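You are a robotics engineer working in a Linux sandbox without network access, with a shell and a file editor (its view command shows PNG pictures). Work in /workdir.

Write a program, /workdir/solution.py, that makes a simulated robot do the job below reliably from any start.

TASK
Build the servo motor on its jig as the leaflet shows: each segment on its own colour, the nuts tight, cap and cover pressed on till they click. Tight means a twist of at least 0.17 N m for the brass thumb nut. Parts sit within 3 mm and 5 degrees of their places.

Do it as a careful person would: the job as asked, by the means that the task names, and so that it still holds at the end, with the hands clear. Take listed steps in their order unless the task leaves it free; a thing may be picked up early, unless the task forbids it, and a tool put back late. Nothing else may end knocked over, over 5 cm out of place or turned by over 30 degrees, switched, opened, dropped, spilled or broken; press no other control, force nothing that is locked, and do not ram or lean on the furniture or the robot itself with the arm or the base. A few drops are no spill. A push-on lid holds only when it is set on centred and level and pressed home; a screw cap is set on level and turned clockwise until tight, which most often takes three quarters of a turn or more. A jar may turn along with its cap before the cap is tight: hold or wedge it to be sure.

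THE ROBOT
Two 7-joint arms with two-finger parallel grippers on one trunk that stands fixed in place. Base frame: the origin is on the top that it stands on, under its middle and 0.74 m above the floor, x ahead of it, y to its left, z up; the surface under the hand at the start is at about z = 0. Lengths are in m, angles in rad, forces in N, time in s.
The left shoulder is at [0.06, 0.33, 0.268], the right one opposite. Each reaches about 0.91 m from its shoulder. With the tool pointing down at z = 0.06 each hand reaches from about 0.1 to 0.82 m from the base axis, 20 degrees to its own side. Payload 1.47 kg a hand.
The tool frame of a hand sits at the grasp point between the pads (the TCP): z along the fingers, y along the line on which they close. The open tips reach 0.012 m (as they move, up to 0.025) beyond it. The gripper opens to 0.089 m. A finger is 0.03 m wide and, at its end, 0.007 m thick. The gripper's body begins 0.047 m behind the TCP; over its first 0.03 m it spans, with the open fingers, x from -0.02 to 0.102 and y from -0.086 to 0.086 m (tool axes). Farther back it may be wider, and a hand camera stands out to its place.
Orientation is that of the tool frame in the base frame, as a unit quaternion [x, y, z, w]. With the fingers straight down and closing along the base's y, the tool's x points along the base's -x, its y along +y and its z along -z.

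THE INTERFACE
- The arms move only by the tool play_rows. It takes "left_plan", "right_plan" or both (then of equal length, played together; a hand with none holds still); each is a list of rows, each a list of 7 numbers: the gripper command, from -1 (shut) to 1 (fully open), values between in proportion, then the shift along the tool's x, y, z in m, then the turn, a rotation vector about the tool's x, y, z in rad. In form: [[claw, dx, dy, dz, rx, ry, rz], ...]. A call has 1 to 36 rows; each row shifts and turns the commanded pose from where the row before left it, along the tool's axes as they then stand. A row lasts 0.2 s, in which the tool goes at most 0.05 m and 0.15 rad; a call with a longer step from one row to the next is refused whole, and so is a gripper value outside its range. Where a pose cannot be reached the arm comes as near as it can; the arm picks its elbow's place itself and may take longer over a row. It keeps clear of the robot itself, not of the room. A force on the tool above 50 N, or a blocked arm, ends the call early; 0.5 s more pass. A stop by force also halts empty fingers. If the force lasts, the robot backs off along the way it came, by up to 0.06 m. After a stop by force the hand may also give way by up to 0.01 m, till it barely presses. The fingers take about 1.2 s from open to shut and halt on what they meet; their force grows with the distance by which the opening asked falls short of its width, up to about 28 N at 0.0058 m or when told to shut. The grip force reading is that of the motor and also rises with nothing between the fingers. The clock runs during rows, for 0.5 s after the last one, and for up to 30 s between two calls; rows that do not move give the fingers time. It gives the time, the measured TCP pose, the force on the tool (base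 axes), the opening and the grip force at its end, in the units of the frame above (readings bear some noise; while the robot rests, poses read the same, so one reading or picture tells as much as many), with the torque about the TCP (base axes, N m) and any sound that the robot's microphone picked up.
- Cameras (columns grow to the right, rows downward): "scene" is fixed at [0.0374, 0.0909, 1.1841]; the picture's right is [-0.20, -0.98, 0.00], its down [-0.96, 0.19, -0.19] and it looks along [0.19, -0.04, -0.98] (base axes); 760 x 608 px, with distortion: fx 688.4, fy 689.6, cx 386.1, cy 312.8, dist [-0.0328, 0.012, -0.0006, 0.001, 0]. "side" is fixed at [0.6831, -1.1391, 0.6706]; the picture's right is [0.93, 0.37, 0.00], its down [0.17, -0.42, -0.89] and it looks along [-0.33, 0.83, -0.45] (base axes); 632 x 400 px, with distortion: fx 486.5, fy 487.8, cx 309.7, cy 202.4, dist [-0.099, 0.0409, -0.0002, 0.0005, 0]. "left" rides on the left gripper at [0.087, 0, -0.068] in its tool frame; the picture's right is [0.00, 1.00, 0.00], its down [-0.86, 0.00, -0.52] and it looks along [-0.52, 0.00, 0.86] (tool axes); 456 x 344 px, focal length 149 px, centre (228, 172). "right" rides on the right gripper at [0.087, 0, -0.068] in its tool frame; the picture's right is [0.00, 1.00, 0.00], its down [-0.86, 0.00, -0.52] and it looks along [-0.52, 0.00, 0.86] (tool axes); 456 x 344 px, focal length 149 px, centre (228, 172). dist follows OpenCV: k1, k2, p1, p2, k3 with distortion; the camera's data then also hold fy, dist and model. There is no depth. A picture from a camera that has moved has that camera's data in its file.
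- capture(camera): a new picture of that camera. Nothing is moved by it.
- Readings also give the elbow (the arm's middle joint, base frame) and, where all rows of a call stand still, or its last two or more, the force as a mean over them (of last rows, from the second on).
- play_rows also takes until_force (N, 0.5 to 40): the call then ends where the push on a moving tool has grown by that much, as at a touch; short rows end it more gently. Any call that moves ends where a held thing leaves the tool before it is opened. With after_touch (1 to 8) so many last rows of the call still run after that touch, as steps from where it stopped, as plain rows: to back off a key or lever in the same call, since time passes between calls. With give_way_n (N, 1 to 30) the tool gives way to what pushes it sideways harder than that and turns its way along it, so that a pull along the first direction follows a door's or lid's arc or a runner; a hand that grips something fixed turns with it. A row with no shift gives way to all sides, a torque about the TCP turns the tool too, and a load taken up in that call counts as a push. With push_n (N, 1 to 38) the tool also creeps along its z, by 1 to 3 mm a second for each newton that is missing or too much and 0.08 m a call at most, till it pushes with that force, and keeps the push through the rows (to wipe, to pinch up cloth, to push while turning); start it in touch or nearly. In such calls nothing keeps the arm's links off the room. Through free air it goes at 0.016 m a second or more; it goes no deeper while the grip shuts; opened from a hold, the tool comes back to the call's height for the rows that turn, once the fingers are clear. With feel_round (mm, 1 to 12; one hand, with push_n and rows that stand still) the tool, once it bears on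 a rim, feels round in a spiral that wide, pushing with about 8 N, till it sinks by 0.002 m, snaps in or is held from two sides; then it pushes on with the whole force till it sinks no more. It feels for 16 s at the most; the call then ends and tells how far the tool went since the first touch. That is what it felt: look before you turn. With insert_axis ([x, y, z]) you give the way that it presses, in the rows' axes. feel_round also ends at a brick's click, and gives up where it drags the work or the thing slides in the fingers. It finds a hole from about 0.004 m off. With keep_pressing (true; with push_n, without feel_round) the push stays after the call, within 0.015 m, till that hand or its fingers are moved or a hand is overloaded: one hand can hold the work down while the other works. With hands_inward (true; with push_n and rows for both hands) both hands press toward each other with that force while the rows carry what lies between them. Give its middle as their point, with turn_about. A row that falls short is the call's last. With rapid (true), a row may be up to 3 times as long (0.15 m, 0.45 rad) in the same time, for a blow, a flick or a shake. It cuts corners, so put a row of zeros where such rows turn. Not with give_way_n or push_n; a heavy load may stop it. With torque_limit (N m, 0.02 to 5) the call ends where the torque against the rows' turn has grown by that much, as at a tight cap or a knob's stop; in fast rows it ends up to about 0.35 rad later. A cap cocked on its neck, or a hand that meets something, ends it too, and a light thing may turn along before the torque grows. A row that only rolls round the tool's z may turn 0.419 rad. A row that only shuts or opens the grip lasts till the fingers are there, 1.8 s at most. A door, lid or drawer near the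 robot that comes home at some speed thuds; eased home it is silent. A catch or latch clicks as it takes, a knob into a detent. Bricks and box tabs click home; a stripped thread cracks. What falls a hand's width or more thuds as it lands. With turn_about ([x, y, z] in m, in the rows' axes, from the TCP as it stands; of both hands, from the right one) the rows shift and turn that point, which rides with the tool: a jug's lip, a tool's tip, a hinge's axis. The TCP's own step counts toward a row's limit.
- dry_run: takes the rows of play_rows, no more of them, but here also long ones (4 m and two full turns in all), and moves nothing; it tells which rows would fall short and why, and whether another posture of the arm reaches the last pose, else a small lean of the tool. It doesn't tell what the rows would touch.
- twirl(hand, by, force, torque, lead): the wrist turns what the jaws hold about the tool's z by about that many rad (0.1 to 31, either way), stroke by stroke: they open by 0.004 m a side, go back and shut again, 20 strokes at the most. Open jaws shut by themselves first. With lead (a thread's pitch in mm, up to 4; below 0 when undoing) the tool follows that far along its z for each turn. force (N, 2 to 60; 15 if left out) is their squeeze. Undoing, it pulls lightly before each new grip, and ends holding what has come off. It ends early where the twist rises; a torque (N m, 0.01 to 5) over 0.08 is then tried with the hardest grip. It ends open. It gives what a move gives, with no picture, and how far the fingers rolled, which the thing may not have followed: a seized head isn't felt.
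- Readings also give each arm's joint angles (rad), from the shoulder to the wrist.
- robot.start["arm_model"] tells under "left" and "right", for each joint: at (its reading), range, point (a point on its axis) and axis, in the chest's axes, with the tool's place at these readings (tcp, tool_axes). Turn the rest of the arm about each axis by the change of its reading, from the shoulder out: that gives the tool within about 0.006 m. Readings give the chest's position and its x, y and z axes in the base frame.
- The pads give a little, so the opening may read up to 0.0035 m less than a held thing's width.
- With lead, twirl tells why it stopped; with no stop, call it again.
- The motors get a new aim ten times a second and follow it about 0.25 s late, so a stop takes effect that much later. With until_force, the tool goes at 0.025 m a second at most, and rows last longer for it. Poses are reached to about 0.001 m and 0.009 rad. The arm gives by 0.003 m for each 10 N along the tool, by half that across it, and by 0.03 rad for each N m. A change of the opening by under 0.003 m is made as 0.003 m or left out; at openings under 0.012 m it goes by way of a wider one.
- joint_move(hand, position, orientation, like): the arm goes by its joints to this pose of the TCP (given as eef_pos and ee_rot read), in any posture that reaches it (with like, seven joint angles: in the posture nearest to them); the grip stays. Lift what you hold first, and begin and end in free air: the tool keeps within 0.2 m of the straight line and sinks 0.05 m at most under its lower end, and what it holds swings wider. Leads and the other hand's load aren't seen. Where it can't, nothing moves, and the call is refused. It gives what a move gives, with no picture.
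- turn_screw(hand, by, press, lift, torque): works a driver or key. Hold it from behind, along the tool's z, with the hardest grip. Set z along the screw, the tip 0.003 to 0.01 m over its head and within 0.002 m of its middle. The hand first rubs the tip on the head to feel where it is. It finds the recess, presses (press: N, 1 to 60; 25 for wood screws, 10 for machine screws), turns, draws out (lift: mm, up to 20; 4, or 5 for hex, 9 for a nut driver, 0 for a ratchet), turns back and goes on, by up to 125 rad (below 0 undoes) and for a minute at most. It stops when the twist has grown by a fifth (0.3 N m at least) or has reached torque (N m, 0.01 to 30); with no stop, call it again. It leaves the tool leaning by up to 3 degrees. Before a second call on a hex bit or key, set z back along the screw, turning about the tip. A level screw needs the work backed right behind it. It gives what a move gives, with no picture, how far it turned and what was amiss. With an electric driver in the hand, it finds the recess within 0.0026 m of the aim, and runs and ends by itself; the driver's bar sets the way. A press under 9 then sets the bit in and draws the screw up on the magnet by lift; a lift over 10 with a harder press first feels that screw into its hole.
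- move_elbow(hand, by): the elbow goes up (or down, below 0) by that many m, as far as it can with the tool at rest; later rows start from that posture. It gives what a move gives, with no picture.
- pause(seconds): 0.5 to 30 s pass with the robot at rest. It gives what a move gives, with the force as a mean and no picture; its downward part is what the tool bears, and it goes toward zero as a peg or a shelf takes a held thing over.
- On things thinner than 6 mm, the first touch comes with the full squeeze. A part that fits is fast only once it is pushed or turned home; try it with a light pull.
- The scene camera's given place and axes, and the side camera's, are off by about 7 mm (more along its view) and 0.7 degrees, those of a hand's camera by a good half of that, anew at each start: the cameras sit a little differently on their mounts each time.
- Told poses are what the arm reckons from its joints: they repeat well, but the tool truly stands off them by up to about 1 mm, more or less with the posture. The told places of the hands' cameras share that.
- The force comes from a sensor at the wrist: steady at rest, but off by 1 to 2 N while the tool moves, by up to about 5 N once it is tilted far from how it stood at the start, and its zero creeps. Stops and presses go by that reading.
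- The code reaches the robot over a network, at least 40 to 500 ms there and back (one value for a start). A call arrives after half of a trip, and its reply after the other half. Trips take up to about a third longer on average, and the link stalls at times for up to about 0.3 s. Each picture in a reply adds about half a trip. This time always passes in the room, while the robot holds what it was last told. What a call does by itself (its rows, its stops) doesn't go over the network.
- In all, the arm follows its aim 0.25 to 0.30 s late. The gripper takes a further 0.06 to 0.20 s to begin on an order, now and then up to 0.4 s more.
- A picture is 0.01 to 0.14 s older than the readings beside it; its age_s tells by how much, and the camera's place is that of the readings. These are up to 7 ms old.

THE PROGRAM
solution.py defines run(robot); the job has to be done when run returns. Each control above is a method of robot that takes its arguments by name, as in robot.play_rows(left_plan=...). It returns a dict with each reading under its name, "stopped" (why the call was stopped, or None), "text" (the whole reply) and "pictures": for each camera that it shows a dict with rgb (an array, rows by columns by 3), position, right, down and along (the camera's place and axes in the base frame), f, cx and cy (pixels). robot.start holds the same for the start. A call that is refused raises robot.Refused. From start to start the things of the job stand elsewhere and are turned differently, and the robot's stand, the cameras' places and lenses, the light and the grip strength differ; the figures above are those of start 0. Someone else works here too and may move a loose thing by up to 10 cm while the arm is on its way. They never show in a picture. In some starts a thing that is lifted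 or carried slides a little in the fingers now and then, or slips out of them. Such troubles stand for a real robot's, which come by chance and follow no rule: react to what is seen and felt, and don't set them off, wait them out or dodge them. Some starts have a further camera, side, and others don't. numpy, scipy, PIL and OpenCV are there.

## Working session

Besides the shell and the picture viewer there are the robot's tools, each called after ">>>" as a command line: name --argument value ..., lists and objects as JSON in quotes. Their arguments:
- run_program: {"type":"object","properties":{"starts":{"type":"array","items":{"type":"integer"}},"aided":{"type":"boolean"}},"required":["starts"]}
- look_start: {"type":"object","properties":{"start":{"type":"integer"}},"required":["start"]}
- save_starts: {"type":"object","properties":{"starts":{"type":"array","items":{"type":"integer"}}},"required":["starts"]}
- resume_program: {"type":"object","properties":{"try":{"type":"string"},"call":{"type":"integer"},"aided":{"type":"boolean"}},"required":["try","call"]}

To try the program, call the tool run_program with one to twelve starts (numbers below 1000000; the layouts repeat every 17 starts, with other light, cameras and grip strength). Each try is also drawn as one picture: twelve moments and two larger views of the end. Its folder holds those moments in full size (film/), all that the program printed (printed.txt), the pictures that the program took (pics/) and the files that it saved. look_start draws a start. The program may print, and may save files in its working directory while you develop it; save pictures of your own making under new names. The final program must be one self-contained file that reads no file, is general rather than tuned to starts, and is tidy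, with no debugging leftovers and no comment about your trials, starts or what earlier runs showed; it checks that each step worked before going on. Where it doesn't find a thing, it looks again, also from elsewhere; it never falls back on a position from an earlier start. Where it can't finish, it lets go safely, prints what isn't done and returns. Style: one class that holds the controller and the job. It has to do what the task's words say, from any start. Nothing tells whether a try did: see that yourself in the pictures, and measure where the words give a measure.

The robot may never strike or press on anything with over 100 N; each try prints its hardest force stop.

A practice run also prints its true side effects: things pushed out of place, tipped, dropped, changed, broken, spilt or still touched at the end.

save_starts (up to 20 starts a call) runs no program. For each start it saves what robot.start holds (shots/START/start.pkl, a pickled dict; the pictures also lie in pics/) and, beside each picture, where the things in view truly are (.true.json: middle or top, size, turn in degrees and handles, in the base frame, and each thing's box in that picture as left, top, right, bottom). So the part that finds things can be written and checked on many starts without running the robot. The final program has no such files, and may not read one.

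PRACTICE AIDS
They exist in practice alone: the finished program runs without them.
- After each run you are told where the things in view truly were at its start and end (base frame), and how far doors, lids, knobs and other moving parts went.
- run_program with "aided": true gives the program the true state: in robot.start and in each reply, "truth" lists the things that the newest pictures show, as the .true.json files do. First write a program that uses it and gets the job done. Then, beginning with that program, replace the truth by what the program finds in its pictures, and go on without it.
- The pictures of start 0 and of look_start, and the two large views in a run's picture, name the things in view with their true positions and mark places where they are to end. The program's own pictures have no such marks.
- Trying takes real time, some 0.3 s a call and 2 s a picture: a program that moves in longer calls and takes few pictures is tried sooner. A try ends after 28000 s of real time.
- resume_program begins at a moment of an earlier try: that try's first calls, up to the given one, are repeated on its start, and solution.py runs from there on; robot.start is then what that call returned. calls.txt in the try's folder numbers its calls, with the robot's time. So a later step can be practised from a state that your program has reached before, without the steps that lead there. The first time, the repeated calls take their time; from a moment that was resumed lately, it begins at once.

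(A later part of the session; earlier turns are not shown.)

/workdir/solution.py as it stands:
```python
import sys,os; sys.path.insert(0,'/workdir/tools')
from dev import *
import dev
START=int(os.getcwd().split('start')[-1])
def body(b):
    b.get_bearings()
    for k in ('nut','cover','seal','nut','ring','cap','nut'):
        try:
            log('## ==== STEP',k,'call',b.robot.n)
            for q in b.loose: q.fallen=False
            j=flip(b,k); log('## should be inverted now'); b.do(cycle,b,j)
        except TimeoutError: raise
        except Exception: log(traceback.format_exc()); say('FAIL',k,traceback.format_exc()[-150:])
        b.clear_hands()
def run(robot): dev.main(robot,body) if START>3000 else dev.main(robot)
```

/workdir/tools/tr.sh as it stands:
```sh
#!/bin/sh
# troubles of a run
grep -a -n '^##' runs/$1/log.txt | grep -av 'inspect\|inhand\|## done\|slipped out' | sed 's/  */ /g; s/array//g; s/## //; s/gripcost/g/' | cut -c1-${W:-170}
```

```bash
cd /workdir && W=120 sh tools/tr.sh 048_start3010 | grep -av 'take \|stock' | sed 's/foot 0//; s/true None//; s/fallen //' | cut -d: -f2- | tr '\n' ';' | cut -c1-5200; echo; grep -a -B4 '50 N' runs/048_start3010/log.txt | sed 's/  */ /g' | cut -c1-130
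```

```text
jig {'right': ([340.1, 149.9, 0.1]), 'left': ([339.8, 149.5, 0. ])} {'left': ([-0.2, 0.9, -0.8, 5.4, 2.5, 1.7]), 'rig;==== STEP nut call 73;nut call 76 inverted [285.5 11.8 0. ]  ;nut call 98 inverted [ 392.3 -165.3 0. ]  ;tip nut right 0.3 [-0.414, 0.403, 0.384, 2.419, 0.963, 0.983, -2.691];nut call 121 lying [ 392.3 -165.3 285. ]  LOST ;the nut is no longer where it was seen;nut call 136 upright [ 395.9 -183.3 0. ]  ;should be inverted now;==== STEP cover call 136;cover call 142 inverted [427.7 590.2 19.4]  ;cover call 166 inverted [ 266.6 -185.9 134.8]  ;cover call 184 inverted [ 288.4 -164.8 135. ]  ;tip cover right 0.5 [-0.178, 0.356, 0.257, 2.461, 0.663, 1.145, -2.798];cover call 207 lying [ 288.5 -164.9 315.3]  ;tip cover right 0.4 [-0.215, 0.361, 0.293, 2.457, 0.646, 1.141, -2.791];should be inverted now;cover call 232 upright [ 287.9 -165.8 135.3]  ;==== STEP seal call 232;seal call 238 inverted [ 247.3 -371.3 0. ]  true (([ 247., -371., 5.]), 0, 78.0);SLIP seal after 8s foot 11 d_jig 501;-> [-57.3 -33.7 5. ] tilt 0;seal call 265 inverted [ 381. -374.4 0. ]  true (([ 381., -375., 5.]), 0, 86.0);tip seal right 0.4 [0.689, 0.426, -0.326, 2.358, -0.681, 1.129, 2.724];SLIP seal after 8s foot 27 d_jig 548;-> [ 9.4 41.1 5. ] tilt 0;seal call 292 inverted [ 385.2 -355.3 0. ]  true (([ 385., -356., 5.]), 0, 90.0);tip seal right 0.3 [0.805, 0.363, -0.342, 2.471, -0.85, 1.049, 2.74];seal call 314 lying [ 387.8 -356.3 90. ]  true (([ 388., -356., 13.]), 90, 0.0);tip seal right 0.3 [0.695, 0.358, -0.239, 2.459, -0.881, 1.077, 2.759];should be inverted now;seal call 336 upright [ 387.6 -355.8 0. ]  true (([ 388., -356., 5.]), 180, -82.0);==== STEP nut call 336;nut call 338 inverted [ 395.7 -183.1 0. ]  true (([ 396., -183., 7.]), 0, -176.0);tip nut right 0.3 [-0.463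, 0.415, 0.382, 2.4, 0.913, 1.004, -2.683];nut call 360 lying [ 394.8 -183.5 106.6]  true (([ 395., -183., 12.]), 90, -164.0);tip nut right 0.3 [-0.398, 0.414, 0.321, 2.384, 0.906, 1.035, -2.691];should be inverted now;nut call 381 inverted [ 394.1 -183. 0. ]  ;tip nut right 0.3 [-0.459, 0.412, 0.379, 2.407, 0.916, 1.004, -2.688];nut call 403 lying [ 394.1 -183. 285. ]  LOST true (([ 389., -163., 7.]), 0, -177.0);the nut is no longer where it was seen;nut call 418 upright [ 388.5 -163. 0. ]  ;==== STEP ring call 418;ring call 424 inverted [582.5 514.4 0. ]  true (([583., 515., 5.]), 0, -129.0);the left arm was stopped: stopped in row 3 (left hand): the force on the tool passed its limit at 50 N (the readings;the fingers met something on their way to the ring;ring call 575 inverted [582.3 514.5 0. ]  true (([583., 515., 5.]), 0, -129.0);the left arm was stopped: stopped in row 3 (left hand): the force on the tool passed its limit at 50 N (the readings;the fingers met something on their way to the ring;ring call 726 lying [598.5 499. 485.8]  true (([583., 515., 5.]), 0, -129.0);the fingers did not close on the ring;ring call 810 inverted [582.5 514.3 0. ]  true (([583., 515., 5.]), 0, -129.0);the fingers met something on their way to the ring;FAIL ring ^^^^^^^;==== STEP cap call 815;cap call 819 inverted [ 80.7 204.3 0. ]  ;cap call 841 inverted [120.3 87.2 0. ]  ;tip cap right 14.4 [1.424, 0.658, 0.468, 1.995, -1.028, 1.471, 2.789];cap call 863 lying [120.3 87.2 165. ]  LOST ;the cap is no longer where it was seen;cap call 882 inverted [134.5 82.2 0. ]  ;tip cap right 44.6 [1.475, 0.616, 0.374, 2.035, -1.005, 1.41, 2.768];should be inverted now;cap call 904 lying [134.5 82.2 165. ]  LOST ;the cap is no longer where it was seen;cap call 921 upright [152.7 79.1 0. ]  ;====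 STEP nut call 921;nut call 925 inverted [ 388.6 -163.4 0. ]  ;tip nut right 0.4 [-0.412, 0.396, 0.386, 2.429, 0.972, 0.981, -2.691];nut call 948 lying [ 384.2 -164.2 105.6]  ;tip nut right 0.3 [-0.342, 0.38, 0.312, 2.436, 0.988, 1.009, -2.712];should be inverted now;nut call 969 inverted [ 382.9 -163.3 0. ]  ;tip nut right 0.4 [-0.405, 0.384, 0.38, 2.449, 0.986, 0.981, -2.704];nut call 991 lying [ 377.9 -163. 285.2]  ;tip nut right 0.4 [-0.332, 0.365, 0.307, 2.461, 1.007, 1.002, -2.719];nut call 1012 upright [ 377.5 -162.8 0. ]  ;

## take ring left cost 12.3 gripcost 4.8 seat [582.5 514.4 285. ]
425 t=726 play_ l [508.1 563. 65.1] y=147 w=88.8 F=[-0.5, 0.3, 0.7] [703] 
426 t=727 play_ l [508.4 563. 90.5] y=147 w=88.8 F=[-0.5, 0.4, 0.5] [704] 
427 t=732 joint l [589. 489. 90.2] y=-75 w=88.8 F=[-1.7, -1.8, 0.3] [0.4, 0.7, -0.5, 1.7, -0.6, 1.1, 2.2] [708] the left wrist lea
428 t=733 play_ l [588.8 489.6 56.1] y=-76 w=88.8 F=[-1.5, -2.7, -0.3] [710] row 3: the force on the tool passed its limit at 50 N
## the left arm was stopped: stopped in row 3 (left hand): the force on the tool passed its limit at 50 N (the readings are from a
--
## take ring left cost 12.3 gripcost 4.8 seat [582.3 514.5 285. ]
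576 t=959 play_ l [507. 561. 65.4] y=149 w=88.8 F=[-0.6, 0.5, 0.4] [920] 
577 t=960 play_ l [507.7 561.2 91. ] y=149 w=88.8 F=[-0.5, 0.3, 0.2] [921] 
578 t=965 joint l [589.3 489.2 90.7] y=-75 w=88.8 F=[-1.5, -2.3, -0.3] [0.4, 0.7, -0.5, 1.7, -0.7, 1.2, 2.2] [924] 
579 t=966 play_ l [587.8 489.6 53.9] y=-76 w=88.8 F=[-1.5, -3.0, -1.2] [925] row 3: the force on the tool passed its limit at 50 N
## the left arm was stopped: stopped in row 3 (left hand): the force on the tool passed its limit at 50 N (the readings are from a
```

```bash
cd /workdir && ls && wc -l src/*.py job.py solution.py
```

```text
__pycache__
job.py
pics
runs
shots
solution.py
src
src_v1
src_v2
src_v3
start0
tools
v
   180 src/a_head.py
   288 src/b_vision.py
   214 src/c_hand.py
   329 src/d_robot.py
   155 src/e_look.py
   356 src/f_job.py
  1522 job.py
    15 solution.py
  3059 total
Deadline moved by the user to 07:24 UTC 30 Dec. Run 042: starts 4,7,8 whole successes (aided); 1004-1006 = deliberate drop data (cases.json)
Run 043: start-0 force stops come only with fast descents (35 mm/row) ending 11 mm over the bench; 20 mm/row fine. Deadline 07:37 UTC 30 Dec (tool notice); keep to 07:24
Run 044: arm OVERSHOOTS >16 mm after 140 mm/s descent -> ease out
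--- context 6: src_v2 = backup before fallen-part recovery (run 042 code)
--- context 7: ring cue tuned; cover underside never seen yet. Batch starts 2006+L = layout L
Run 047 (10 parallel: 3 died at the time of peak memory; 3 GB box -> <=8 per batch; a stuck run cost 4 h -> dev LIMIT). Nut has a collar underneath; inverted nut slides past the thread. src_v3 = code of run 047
```

```bash
cd /workdir && cat src/a_head.py src/b_vision.py
```

```text
"""Builds the servo motor on its jig, working from the two hand cameras and the wrist force sensors."""
import itertools
from types import SimpleNamespace as Record

import cv2
import numpy as np
from scipy.ndimage import maximum_filter
from scipy.optimize import least_squares
from scipy.sparse import csr_matrix
from scipy.sparse.csgraph import dijkstra
from scipy.spatial.transform import Rotation

MM = 0.001
DEG = np.pi / 180


# ---------------------------------------------------------------- geometry

def ramp(x, zero, one):
    return np.clip((x - zero) / (one - zero), 0, 1)


def wrap(angle):
    return (angle + np.pi) % (2 * np.pi) - np.pi


def heading(angle):
    return np.array([np.cos(angle), np.sin(angle)])


def heading3(angle):
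    return np.r_[heading(angle), 0]


def norm(vector):
    return float(np.linalg.norm(vector))


def eased(length):
    """Shares of a way that is so many full rows long, one to a row, with a gentle start and end."""
    rows = np.arange(int(length + 2.6) if length > 0.4 else 1)
    steps = np.minimum(np.minimum(rows, rows[::-1]) + 1, 2.5)
    return steps.cumsum() / steps.sum()


def circle(radius, z, count=24, centre=(0, 0)):
    """Points of a level circle given in mm, as rows of x, y, z (m) and the outward normal."""
    normal = heading(np.arange(count) * 2 * np.pi / count).T
    return np.c_[(radius * normal + centre) * MM, np.full(count, z * MM), normal]


def polygon(corners, z, step):
    """The same for an anticlockwise polygon, with a point about every `step` mm."""
    corners, rows = np.array(corners, float), []
    for a, b in zip(corners, np.roll(corners, -1, 0)):
        count = max(1, round(norm(b - a) / step))
        along = (b - a) / norm(b - a)
        for share in (np.arange(count) + 1) / (count + 1):
            rows.append([*(a + share * (b - a)) * MM, z * MM, along[1], -along[0]])
    return np.array(rows)


def box(x0, x1, y0, y1, z, step):
    return polygon([(x0, y0), (x1, y0), (x1, y1), (x0, y1)], z, step)


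def placed(points, poses):
    """Model points as they stand at one pose (x, y, yaw) or at each of an array of poses."""
    x, y, yaw = np.moveaxis(np.asarray(poses, float), -1, 0)[..., None]
    c, s = np.cos(yaw), np.sin(yaw)
    px, py, pz, nx, ny = points.T
    return np.stack([x + c * px - s * py, y + s * px + c * py, pz + 0 * x, c * nx - s * ny, s * nx + c * ny], -1)


def around(points, angles):
    return np.vstack([placed(points, (0, 0, angle)) for angle in angles])


# ---------------------------------------------------------------- the things

RODS = np.array([0, 120, 240]) * DEG
POCKETS = (30 + 60 * np.arange(6)) * DEG
COLOURS = ('red', 'yellow', 'green')
SEGMENT_CAP = [(-9, -11), (0.6, -17), (4.2, -8.5), (5, 0), (4.2, 8.5), (0.6, 17), (-9, 11)]
SEGMENT_CORE = [(-9, -11.5), (3.5, -20), (7.7, -10.5), (9, 0), (7.7, 10.5), (3.5, 20), (-9, 11.5)]


def shape(outline, marks, blocks, count=1, period=0, rims=None, middle=None, lying=None):
    """A thing's outline, its coloured marks and the blocks (x, y, half sizes, corner radius, top; mm) it fills.

    It looks the same after a turn by its period, and after any turn where that is 0. Its walls reach as far
    below the height `middle` as the outline lies above it. `lying` is its shape once it has fallen on its side.
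    """
    blocks = np.array(blocks, float) * MM
    return Record(outline=outline, marks=marks, blocks=blocks, count=count, period=period, lying=lying,
                  rims=outline if rims is None else rims, middle=outline[0, 2] / 2 if middle is None else middle * MM,
                  top=blocks[:, 5].max(), radius=float(np.hypot(*outline[:, :2].T).max()), girth=norm(blocks[0, 2:4]) + blocks[0, 4])


def face(z, *radii):
    return np.vstack([circle(radius, z, 12) for radius in radii])


def roller(x0, x1, radius, middle, share=1):
    """The outline of a cylinder that lies along x with its axis at the height `middle`, or so much of its upper side."""
    points = box(x0, x1, -share * radius, share * radius, middle, max(2.5, radius / 4))
    points[:, 2] += np.sqrt(np.maximum((radius * MM) ** 2 - points[:, 1] ** 2, 0))
    return points


def disc(radius, height, colour, marked, count=1, side=None, period=np.pi):
    half = height / 2
    lying = shape(roller(-half, half, radius, radius), [(side or colour, roller(-half / 2, half / 2, radius, radius, 0.5))],
                  [(0, 0, half, radius, 0, 2 * radius)], period=period, middle=radius)
    return shape(circle(radius, height), [(colour, face(height, *marked))], [(0, 0, 0, 0, radius, height)], count,
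                 rims=circle(radius, height, 48), lying=lying)


def segment(colour):
    side = np.array([(-25.5, -17), (-17.5, -17), (-17.5, -20), (17.5, -20), (17.5, -17), (25.5, -17)])
    ends = around(box(20.5, 22.5, -9, 9, 14, 5), (0, np.pi))
    lying = shape(polygon(np.vstack([side, -side]), 11, 4), [(colour, ends), ('solid', box(-10, 10, -8, 8, 17, 5))],
                  [(0, 0, 25.5, 20, 0, 18)], period=np.pi, middle=9)
    return shape(polygon(SEGMENT_CORE, 46, 5), [(colour, polygon(np.array(SEGMENT_CAP) * (0.5, 0.7) - (1, 0), 51, 4))],
                 [(0, 0, 5, 16, 4, 51)], count=2, period=2 * np.pi, rims=polygon(SEGMENT_CAP, 51, 2), lying=lying)


def rotor():
    neck = roller(24, 66, 6, 21)
    lying = shape(np.vstack([roller(-18, 18, 21, 21), neck[neck[:, 3] == 0][::2]]),
                  [('dark', roller(-9, 9, 21, 21, 0.5)), ('solid', box(26, 104, -1, 1, 26, 8))],
                  [(0, 0, 18, 21, 0, 42), (41, 0, 69, 6, 0, 27)], period=2 * np.pi, middle=21)
    shaft = np.vstack([circle(0, z, 1) for z in range(69, 140, 10)])
    return shape(circle(21, 45), [('dark', face(45, 13, 17)), ('solid', shaft)],
                 [(0, 0, 0, 0, 21, 47), (0, 0, 0, 0, 7, 95), (0, 0, 0, 0, 4, 139)], rims=circle(21, 45, 48), lying=lying)


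def nut():
    model = disc(12, 14, 'brass', (6, 9), count=3, period=2 * np.pi)
    body, collar = roller(-3, 7, 12, 12), roller(-7, -3, 6.5, 12)
    model.lying.outline = model.lying.rims = np.vstack([body[(body[:, 0] > -2 * MM) | (abs(body[:, 1]) > 6.5 * MM)], collar[collar[:, 0] < -4 * MM]])
    return model


def cover():
    lying = shape(box(-7, 7, -20, 20, 34, 4), [('dark', box(-3, 3, -14, 14, 34, 5))], [(0, 0, 7, 20, 0, 34)], period=2 * np.pi)
    return shape(box(-17, 17, -20, 20, 14, 4), [('dark', np.vstack([box(-11, 11, -14, 14, 14, 7), face(14, 4)]))],
                 [(0, 0, 17, 20, 0, 14)], period=np.pi, lying=lying)


SHAPES = {
    'bearing': disc(15.5, 10, 'steel', (8, 11, 14), count=2, side='solid'),
    **{colour + ' segment': segment(colour) for colour in COLOURS},
    'ring': disc(40, 10, 'orange', (27, 31, 35), period=2 * np.pi),
    'rotor': rotor(),
    'housing': disc(46, 68, 'blue', (43, 44)),
    'shield': shape(np.vstack([around(circle(46, 12, 48)[3:14], RODS), around(circle(8, 12, 12, (54, 0))[[0, 1, 2, 3, 9, 10, 11]], RODS)]),
                    [('light', face(13, 28, 40)), ('light', around(circle(5, 12, 6, (53, 0)), RODS))],
                    [(0, 0, 0, 0, 46, 13), (0, 0, 0, 0, 20, 27)] + [(*54 * heading(rod), 0, 0, 9, 13) for rod in RODS], period=2 * np.pi / 3),
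    'nut': nut(),
    'seal': disc(13, 10, 'brown', (9, 10.5)),
    'spacer': disc(9, 10, 'dark', (3, 6)),
    'pulley': disc(17.4, 22, 'light', (8, 11, 14), side='solid'),
    'cover': cover(),
    'cap': disc(7.8, 14, 'red', (2, 4), period=2 * np.pi),
    'stand': shape(circle(26, 14), [('light', face(22, 12, 18))], [(0, 0, 0, 0, 29, 26)]),
}
UNDERSIDES = {'cap': (face(14, 1, 2), face(14, 5.2), 0.8), 'ring': (face(10, 25, 30), face(10, 27.5), 1.09),
              'nut': (face(14, 6.8, 7.1), face(14, 5.2, 5.6), 0.95), 'cover': (face(14, 4, 8), box(-14, 14, -17, 17, 14, 5), 0.75)}
JIG = shape(box(-88, 72, -85, 85, 12, 14),
            [('dark', np.vstack([box(-60, 50, -76, 76, 12, 20), box(40, 64, -60, 60, 12, 30)])),
             ('light', np.vstack([circle(43, 30), circle(19, 33, 12)])),
             ('light', box(-82, -52.5, -17.7, 17.7, 36, 8)),
             ('vivid', around(np.vstack([circle(2, 12, 3, (54, 0)), circle(2, 28, 3, (31, 0))]), POCKETS))],
            [(-8, 0, 80, 85, 0, 12), (0, 0, 0, 0, 46, 30), (-67, -5, 16, 24, 0, 34)]
            + [(x, y, 0, 0, 6, 19) for x in (-76.4, 60.3) for y in (-73.4, 73.4)]
            + [(*54 * heading(rod), 0, 0, 4, 117) for rod in RODS], period=2 * np.pi)
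JIG_TABS = around(box(49, 59, -7.2, 7.2, 12, 3.5), POCKETS)
JIG_RIMS = np.vstack([box(-88, 72, -85, 85, 12, 11), box(-83.2, -51.3, -18.9, 18.9, 36, 6), circle(46, 28, 48)]
                     + [circle(5.8, 13, 10, (x, y)) for x in (-76.4, 60.3) for y in (-73.4, 73.4)])


# ---------------------------------------------------------------- pictures

CELL = 3 * MM
CORNER = np.array([-0.3, -1.11])
CELLS = (420, 740)
TALLEST = 0.3
GRID = CORNER + CELL * np.moveaxis(np.indices(CELLS), 0, -1)
LEVELS = np.arange(1, 16) * TALLEST / 15
MAT = np.array([75, 120, 92], 'f4')


def make_view(picture, mount):
    """A picture in colours that are measured against the mat round about, with its camera."""
    rgb = picture['rgb'].astype('f4')
    r, g, b = rgb.transpose(2, 0, 1)
    greenish = (g > 1.15 * r) & (g > 1.04 * b) & (g > 35)
    usual = np.median(rgb[greenish], 0) if greenish.sum() > 500 else MAT
    ratio = cv2.GaussianBlur(rgb, (0, 0), 0.8) / usual
    level = ratio.mean(2)
    mat = (np.ptp(ratio, axis=2) < 0.13 * level) & (level > 0.45) & (level < 1.7)
    mat = cv2.erode(mat.astype('f4'), np.ones((3, 3)))[..., None]
    local = (cv2.GaussianBlur(mat * rgb, (0, 0), 9) + 0.03 * usual) / (cv2.GaussianBlur(mat, (0, 0), 9)[..., None] + 0.03)
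    rows, columns = np.indices(level.shape)
    axes = np.array([picture['right'], picture['down'], picture['along']], float)
    rays = np.dstack([columns - picture['cx'], rows - picture['cy'], np.full(level.shape, picture['f'])]) @ axes
    steepness = np.clip(-rays[..., 2] / np.linalg.norm(rays, axis=2), 0, 1)
    clear_of_fingers = rows < 1.13 * picture['cy'] + 60 * ramp(abs(columns - picture['cx']), 100, 190)
    return Record(rgb=rgb / local.astype('f4') * MAT, raw=rgb / usual * MAT, mount=mount, axes=axes, masks={},
                  position=np.array(picture['position']), f=picture['f'], centre=np.array([picture['cx'], picture['cy']]),
                  weight=(steepness ** 4 * clear_of_fingers).astype('f4'))


def likeness(rgb, name):
    """From 0 to 1: how much each of these colours is like the named one."""
    r, g, b = np.moveaxis(rgb, -1, 0)
    total = r + g + b + 30
    u, v, level = (r - g) / total, (b - (r + g) / 2) / total, (r + g + b) / MAT.sum()
    tint = np.hypot(u + 0.157 * level / (level + 0.105), v + 0.017)
    if name == 'mat':
        return ramp(tint, 0.13, 0.04) * ramp(level, 0.4, 0.8) * ramp(level, 1.7, 1.25)
    if name == 'solid':
        return 1 - likeness(rgb, 'mat')
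    grey = ramp(np.hypot(u + 0.02, v), 0.14, 0.08)
    if name == 'steel':
        return grey * np.maximum(ramp(tint, 0.03, 0.08), ramp(level, 0.7, 0.4))
    if name == 'light':
        return grey * ramp(level, 0.95, 1.4)
    if name == 'dark':
        return ramp(level, 0.95, 0.6) * ramp(np.hypot(u + 0.05, v), 0.18, 0.1) * ramp(tint + 0.25 * (1 - level), 0.06, 0.15)
    if name == 'blue':
        return ramp(v, 0.06, 0.2)
    if name == 'green':
        return ramp(u, -0.19, -0.3) * ramp(level, 0.3, 0.55)
    if name == 'vivid':
        return np.max([likeness(rgb, colour) for colour in COLOURS], 0)
    hue, strength = np.arctan2(-v, u + 0.05) / DEG, np.hypot(u + 0.05, v)
    low, high, least = {'red': (10, 38, 0.3), 'brown': (10, 45, 0.17), 'orange': (38, 58, 0.28),
                        'brass': (56, 100, 0.17), 'yellow': (58, 95, 0.24)}[name]
    return ramp(hue, low - 8, low) * ramp(hue, high + 8, high) * ramp(strength, 0.5 * least, least)


def mask(view, colour):
    """The likeness of a whole view to a colour, from 0 to 255."""
    if colour not in view.masks:
        view.masks[colour] = np.round(255 * likeness(view.rgb, colour)).astype('u1')
    return view.masks[colour]


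def colour_at(view, colour, pixels):
    return sample(mask(view, colour), pixels) / 255


def seen_from(views, foot):
    """The views as they would be if a surface at this height were the bench."""
    return [Record(**{**vars(view), 'position': view.position - (0, 0, foot)}) for view in views]


def camera_matrix(view, mount=None):
    """The 3 by 4 projection of a view, set right by what is known of the camera's mount."""
    mount = view.mount if mount is None else mount
    lens = np.array([[view.f, 0, view.centre[0]], [0, view.f, view.centre[1]], [0, 0, 1]])
    return lens @ Rotation.from_rotvec(mount[3:]).as_matrix() @ np.c_[view.axes, -view.axes @ view.position - mount[:3]]


def project(view, points, mount=None):
    matrix = camera_matrix(view, mount)
    image = points[..., :3] @ matrix[:, :3].T + matrix[:, 3]
    return image[..., :2] / np.maximum(image[..., 2:], 1e-3)


def sample(image, pixels, method=cv2.INTER_LINEAR):
    grid = np.clip(pixels, -99, 9999).reshape(-1, pixels.shape[-2], 2).astype('f4')
    return cv2.remap(image, grid, None, method).reshape(pixels.shape[:-1] + image.shape[2:])


def from_above(view, image, z):
    """An image of this view laid on the map of the bench, as if all of it lay at the height z."""
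    plane = np.array([[0, CELL, CORNER[0]], [CELL, 0, CORNER[1]], [0, 0, z], [0, 0, 1]])
    return cv2.warpPerspective(image, camera_matrix(view) @ plane, CELLS[::-1], flags=cv2.INTER_LINEAR | cv2.WARP_INVERSE_MAP)


def cell_of(xy):
    return np.clip(np.round((xy[..., :2] - CORNER) / CELL).astype(int), 0, np.array(CELLS) - 1)


def mosaic(views, colour, z):
    total, weights = 0, 1e-3
    for view in views:
        weight = view.weight / float(view.position[2]) ** 2
        total = total + from_above(view, mask(view, colour) * weight / 255, z)
        weights = weights + from_above(view, weight, z)
    return (total / (weights + 0.05)).astype('f4')


def ring_mean(image, inner, outer):
    reach = int(outer / CELL) + 1
    distance = CELL * np.hypot(*np.mgrid[-reach:reach + 1, -reach:reach + 1])
    kernel = ramp(distance, inner - CELL, inner) * ramp(distance, outer + CELL, outer)
    return np.maximum(cv2.filter2D(image, -1, (kernel / kernel.sum()).astype('f4')), 0)


def silhouette(view, points, middle):
    """Outline points as the camera sees them against the ground: those that face it lie at the foot of their wall."""
    facing = ((view.position[:2] - points[..., :2]) * points[..., 3:]).sum(-1) > 0
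    points = points.copy()
    points[..., 2] += 2 * facing * (middle - points[..., 2])
    return points


def match(views, model, poses, cluttered=False):
    """From 0 to 1 for each pose: how well the views show this thing there, against the mat or, if cluttered, against anything."""
    scores, weights = [], []
    outline = placed(model.outline, poses)
    for view in views:
        distance = norm(view.position - np.r_[poses[:, :2].mean(0), 0])
        weight = sample(view.weight, project(view, outline[len(poses) // 2])).mean() / distance ** 2
        if weight < 0.05:
            continue
        edge = silhouette(view, outline, model.middle)
        step = np.dstack([edge[..., 3:], 0 * edge[..., :1]]) * max(2 * MM, 1.4 * distance / view.f)
        outside, inside = project(view, edge[..., :3] + step), project(view, edge[..., :3] - step)
        contrast = colour_at(view, 'mat', outside) - colour_at(view, 'mat', inside)
        if cluttered:
            change = np.linalg.norm(np.log((sample(view.rgb, outside) + 25) / (sample(view.rgb, inside) + 25)), axis=-1)
            contrast = np.maximum(contrast, 0.7 * ramp(change, 0.2, 0.7) * colour_at(view, 'solid', inside))
        colours = [colour_at(view, colour, project(view, placed(points, poses))).mean(-1) for colour, points in model.marks]
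        scores.append(np.clip(contrast, 0, 1).mean(-1) * np.prod(colours, 0) ** (1 / len(colours)))
        weights.append(weight)
    if not scores:
        return np.zeros(len(poses))
    scores = np.array(scores)
    weights = np.array(weights)[:, None] * (0.25 + scores)
    return (weights * scores).sum(0) / weights.sum(0)


def settle(views, model, xy, cluttered=False):
    """The best matching pose near a place, and its score."""
    yaws = np.arange(0, model.period, min(15 * DEG, 10 * MM / model.radius)) if model.period else np.zeros(1)
    pose, step = np.r_[xy, 0], max(2 * MM, model.radius / 20)
    for _ in range(3):
        shifts = step * np.arange(-2, 3)
        poses = pose + np.array(list(itertools.product(shifts, shifts, yaws)))
        scores = match(views, model, poses, cluttered)
        pose, step = poses[scores.argmax()], step / 2
        yaws = step / model.radius * np.arange(-2, 3) * 2 if model.period else yaws
    return pose, float(scores.max())


def sightings(views, model, allowed, most=8, cluttered=False):
    """Likely places of a thing within the allowed cells, as (score, pose), the best first."""
    colour, points = model.marks[0]
    radii = np.hypot(*points[:, :2].T)
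    inner = radii.min() if radii.min() > 20 * MM else 0
    outer = min(model.radius, 1.4 * model.girth) + 4 * MM
    coloured = mosaic(views, colour, points[0, 2]) * (allowed | cluttered).astype('f4')
    promise = (ring_mean(coloured, inner, radii.max()) - 0.7 * ring_mean(coloured, outer, outer + 5 * MM)) * allowed
    if not cluttered:
        promise *= ring_mean(mosaic(views, 'mat', 0), outer, outer + 12 * MM) ** 0.7
    peaks = np.argwhere((promise == maximum_filter(promise, 7)) & (promise > 0.02))
    peaks = peaks[np.argsort(-promise[tuple(peaks.T)])[:most]]
    found = [settle(views, model, CORNER + CELL * peak, cluttered)[::-1] for peak in peaks]
    return sorted(found, key=lambda sighting: -sighting[0])


def attitudes(kind, fallen):
    """The shapes in which a part may be found: standing, and also on its side if it may have fallen."""
    return [SHAPES[kind]] + [SHAPES[kind].lying] * bool(fallen and SHAPES[kind].lying)


def spot(views, kind, allowed, foot=0, fallen=False):
    """All that might be a part of this kind in the allowed cells of a surface at this height."""
    return [Record(kind=kind, model=model, pose=pose, foot=foot, score=score * (0.7 if foot else 1),
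                   lost=False, fallen=fallen, inverted=False, seen_by=None, job=None)
            for model in attitudes(kind, fallen)
            for score, pose in sightings(seen_from(views, foot), model, allowed, 4 + 2 * SHAPES[kind].count, foot > 0)]


def overlap(first, second):
    return (norm(first.pose[:2] - second.pose[:2]) < 0.6 * (first.model.girth + second.model.girth) + 5 * MM
            and abs(first.foot - second.foot) < 20 * MM)


def recognise(spotted, wanted):
    """The best of what was spotted, as many of each kind as are wanted; each place goes to its best match."""
    things = []
    for thing in sorted(spotted, key=lambda thing: -thing.score):
        if sum(other.kind == thing.kind for other in things) < wanted[thing.kind] and not any(overlap(thing, other) for other in things):
            things.append(thing)
    return things


def shows_underside(view, part):
    """Whether a part that has a top and a bottom lies upside down, told by the shading of its face."""
    if part.kind not in UNDERSIDES or part.model is not SHAPES[part.kind]:
        return False
    first, second, ratio = UNDERSIDES[part.kind]
    first, second = (sample(view.raw, project(view, placed(points, part.pose))[None]).mean() for points in (first, second))
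    return first < ratio * second


def carve(views):
    """For each cell the lowest height at which some view sees through to the mat."""
    heights = np.full(CELLS, TALLEST, 'f4')
    mats = [cv2.erode(np.uint8(255) * (mask(view, 'mat') > 100) * (view.weight > 0), np.ones((3, 3))) for view in views]
    for z in np.arange(TALLEST, -MM, -10 * MM):
        for view, mat in zip(views, mats):
            if view.position[2] > z + 30 * MM:
                heights[from_above(view, mat, z) > 127] = max(z, 0)
    return heights


def edges_in(view, points, mount, reach):
    """For outline points: whether an edge shows within `reach` pixels, where it is, and its normal."""
    normals = np.c_[points[:, 3:], np.zeros(len(points))] * 0.1 * MM
    pixels = project(view, points, mount)
    along = project(view, points[:, :3] + np.cross([0, 0, 1], normals), mount) - pixels
    across = along[:, ::-1] * (1, -1) / (np.linalg.norm(along, axis=1, keepdims=True) + 1e-12)
    across *= np.sign(((project(view, points[:, :3] + normals, mount) - pixels) * across).sum(1, keepdims=True))
    steps = np.arange(-reach - 1, reach + 2.1, 0.25)
    line = sample(view.raw, pixels[:, None] + steps[:, None] * across[:, None], cv2.INTER_CUBIC)
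    change = np.linalg.norm(line - line[:, -3:].mean(1, keepdims=True), axis=2)
    slope, steps = (change[:, :-6] - change[:, 6:]), steps[3:-3]
    outermost = slope / (1 + (change[:, 6:] / 25) ** 2)
    best = (outermost * np.exp(-0.5 * (steps / reach) ** 2)).argmax(1)
    near = slope * (abs(steps - steps[best, None] + 0.25) < 1.3)
    near = np.clip(near - 0.6 * near.max(1, keepdims=True), 1e-6, None)
    offset = (near * steps).sum(1) / near.sum(1)
    seen = (slope.max(1) > 12) & (abs(offset) < reach) & (sample(view.weight, pixels[None])[0] > 0.02)
    return seen, pixels + offset[:, None] * across, across


def fit_edges(views, rims, pose, spread, reaches, flats=np.zeros((0, 5)), swell=0):
    """Fits a thing's pose (3 numbers) and the camera's mount (6) to its edges, each within its spread.

    Rims are top edges of walls and count only where the wall is hidden; all edges may lie out or in by about
    `swell` pixels. Returns the nine numbers, that offset, and the share of the edge points that agree with them.
    """
    model = np.vstack([rims, flats])
    start = np.r_[pose, views[0].mount, 0]
    spread = np.r_[spread, np.zeros(9 - len(spread)), swell]
    free = spread > 0

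    def state(change):
        numbers = start.copy()
        numbers[free] += change * spread[free]
        return numbers

    def misfit(change):
        numbers = state(change)
        points = placed(model, numbers[:3])
        return np.concatenate([((project(view, points[seen], numbers[3:9]) - pixels) * across).sum(1) + numbers[9]
                               for view, seen, pixels, across in found] + [0.5 * change])

    change = np.zeros(free.sum())
    for reach in reaches:
        numbers, found, expected = state(change), [], 0
        points = placed(model, numbers[:3])
        for view in views:
            seen, pixels, across = edges_in(view, points, numbers[3:9], reach)
            towards = view.position - points[:, :3]
            shown = ((towards[:, :2] * points[:, 3:]).sum(1) < 0.08 * towards[:, 2]) | (np.arange(len(model)) >= len(rims))
            expected += (shown & (sample(view.weight, pixels[None])[0] > 0.02)).sum()
            seen &= shown
            found.append((view, seen, pixels[seen], across[seen]))
        change = least_squares(misfit, change, loss='cauchy', f_scale=max(0.4, reach / 4), max_nfev=10).x
    return state(change), float((abs(misfit(change)[:-len(change)]) < 0.8).sum() / max(expected, 1))
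```

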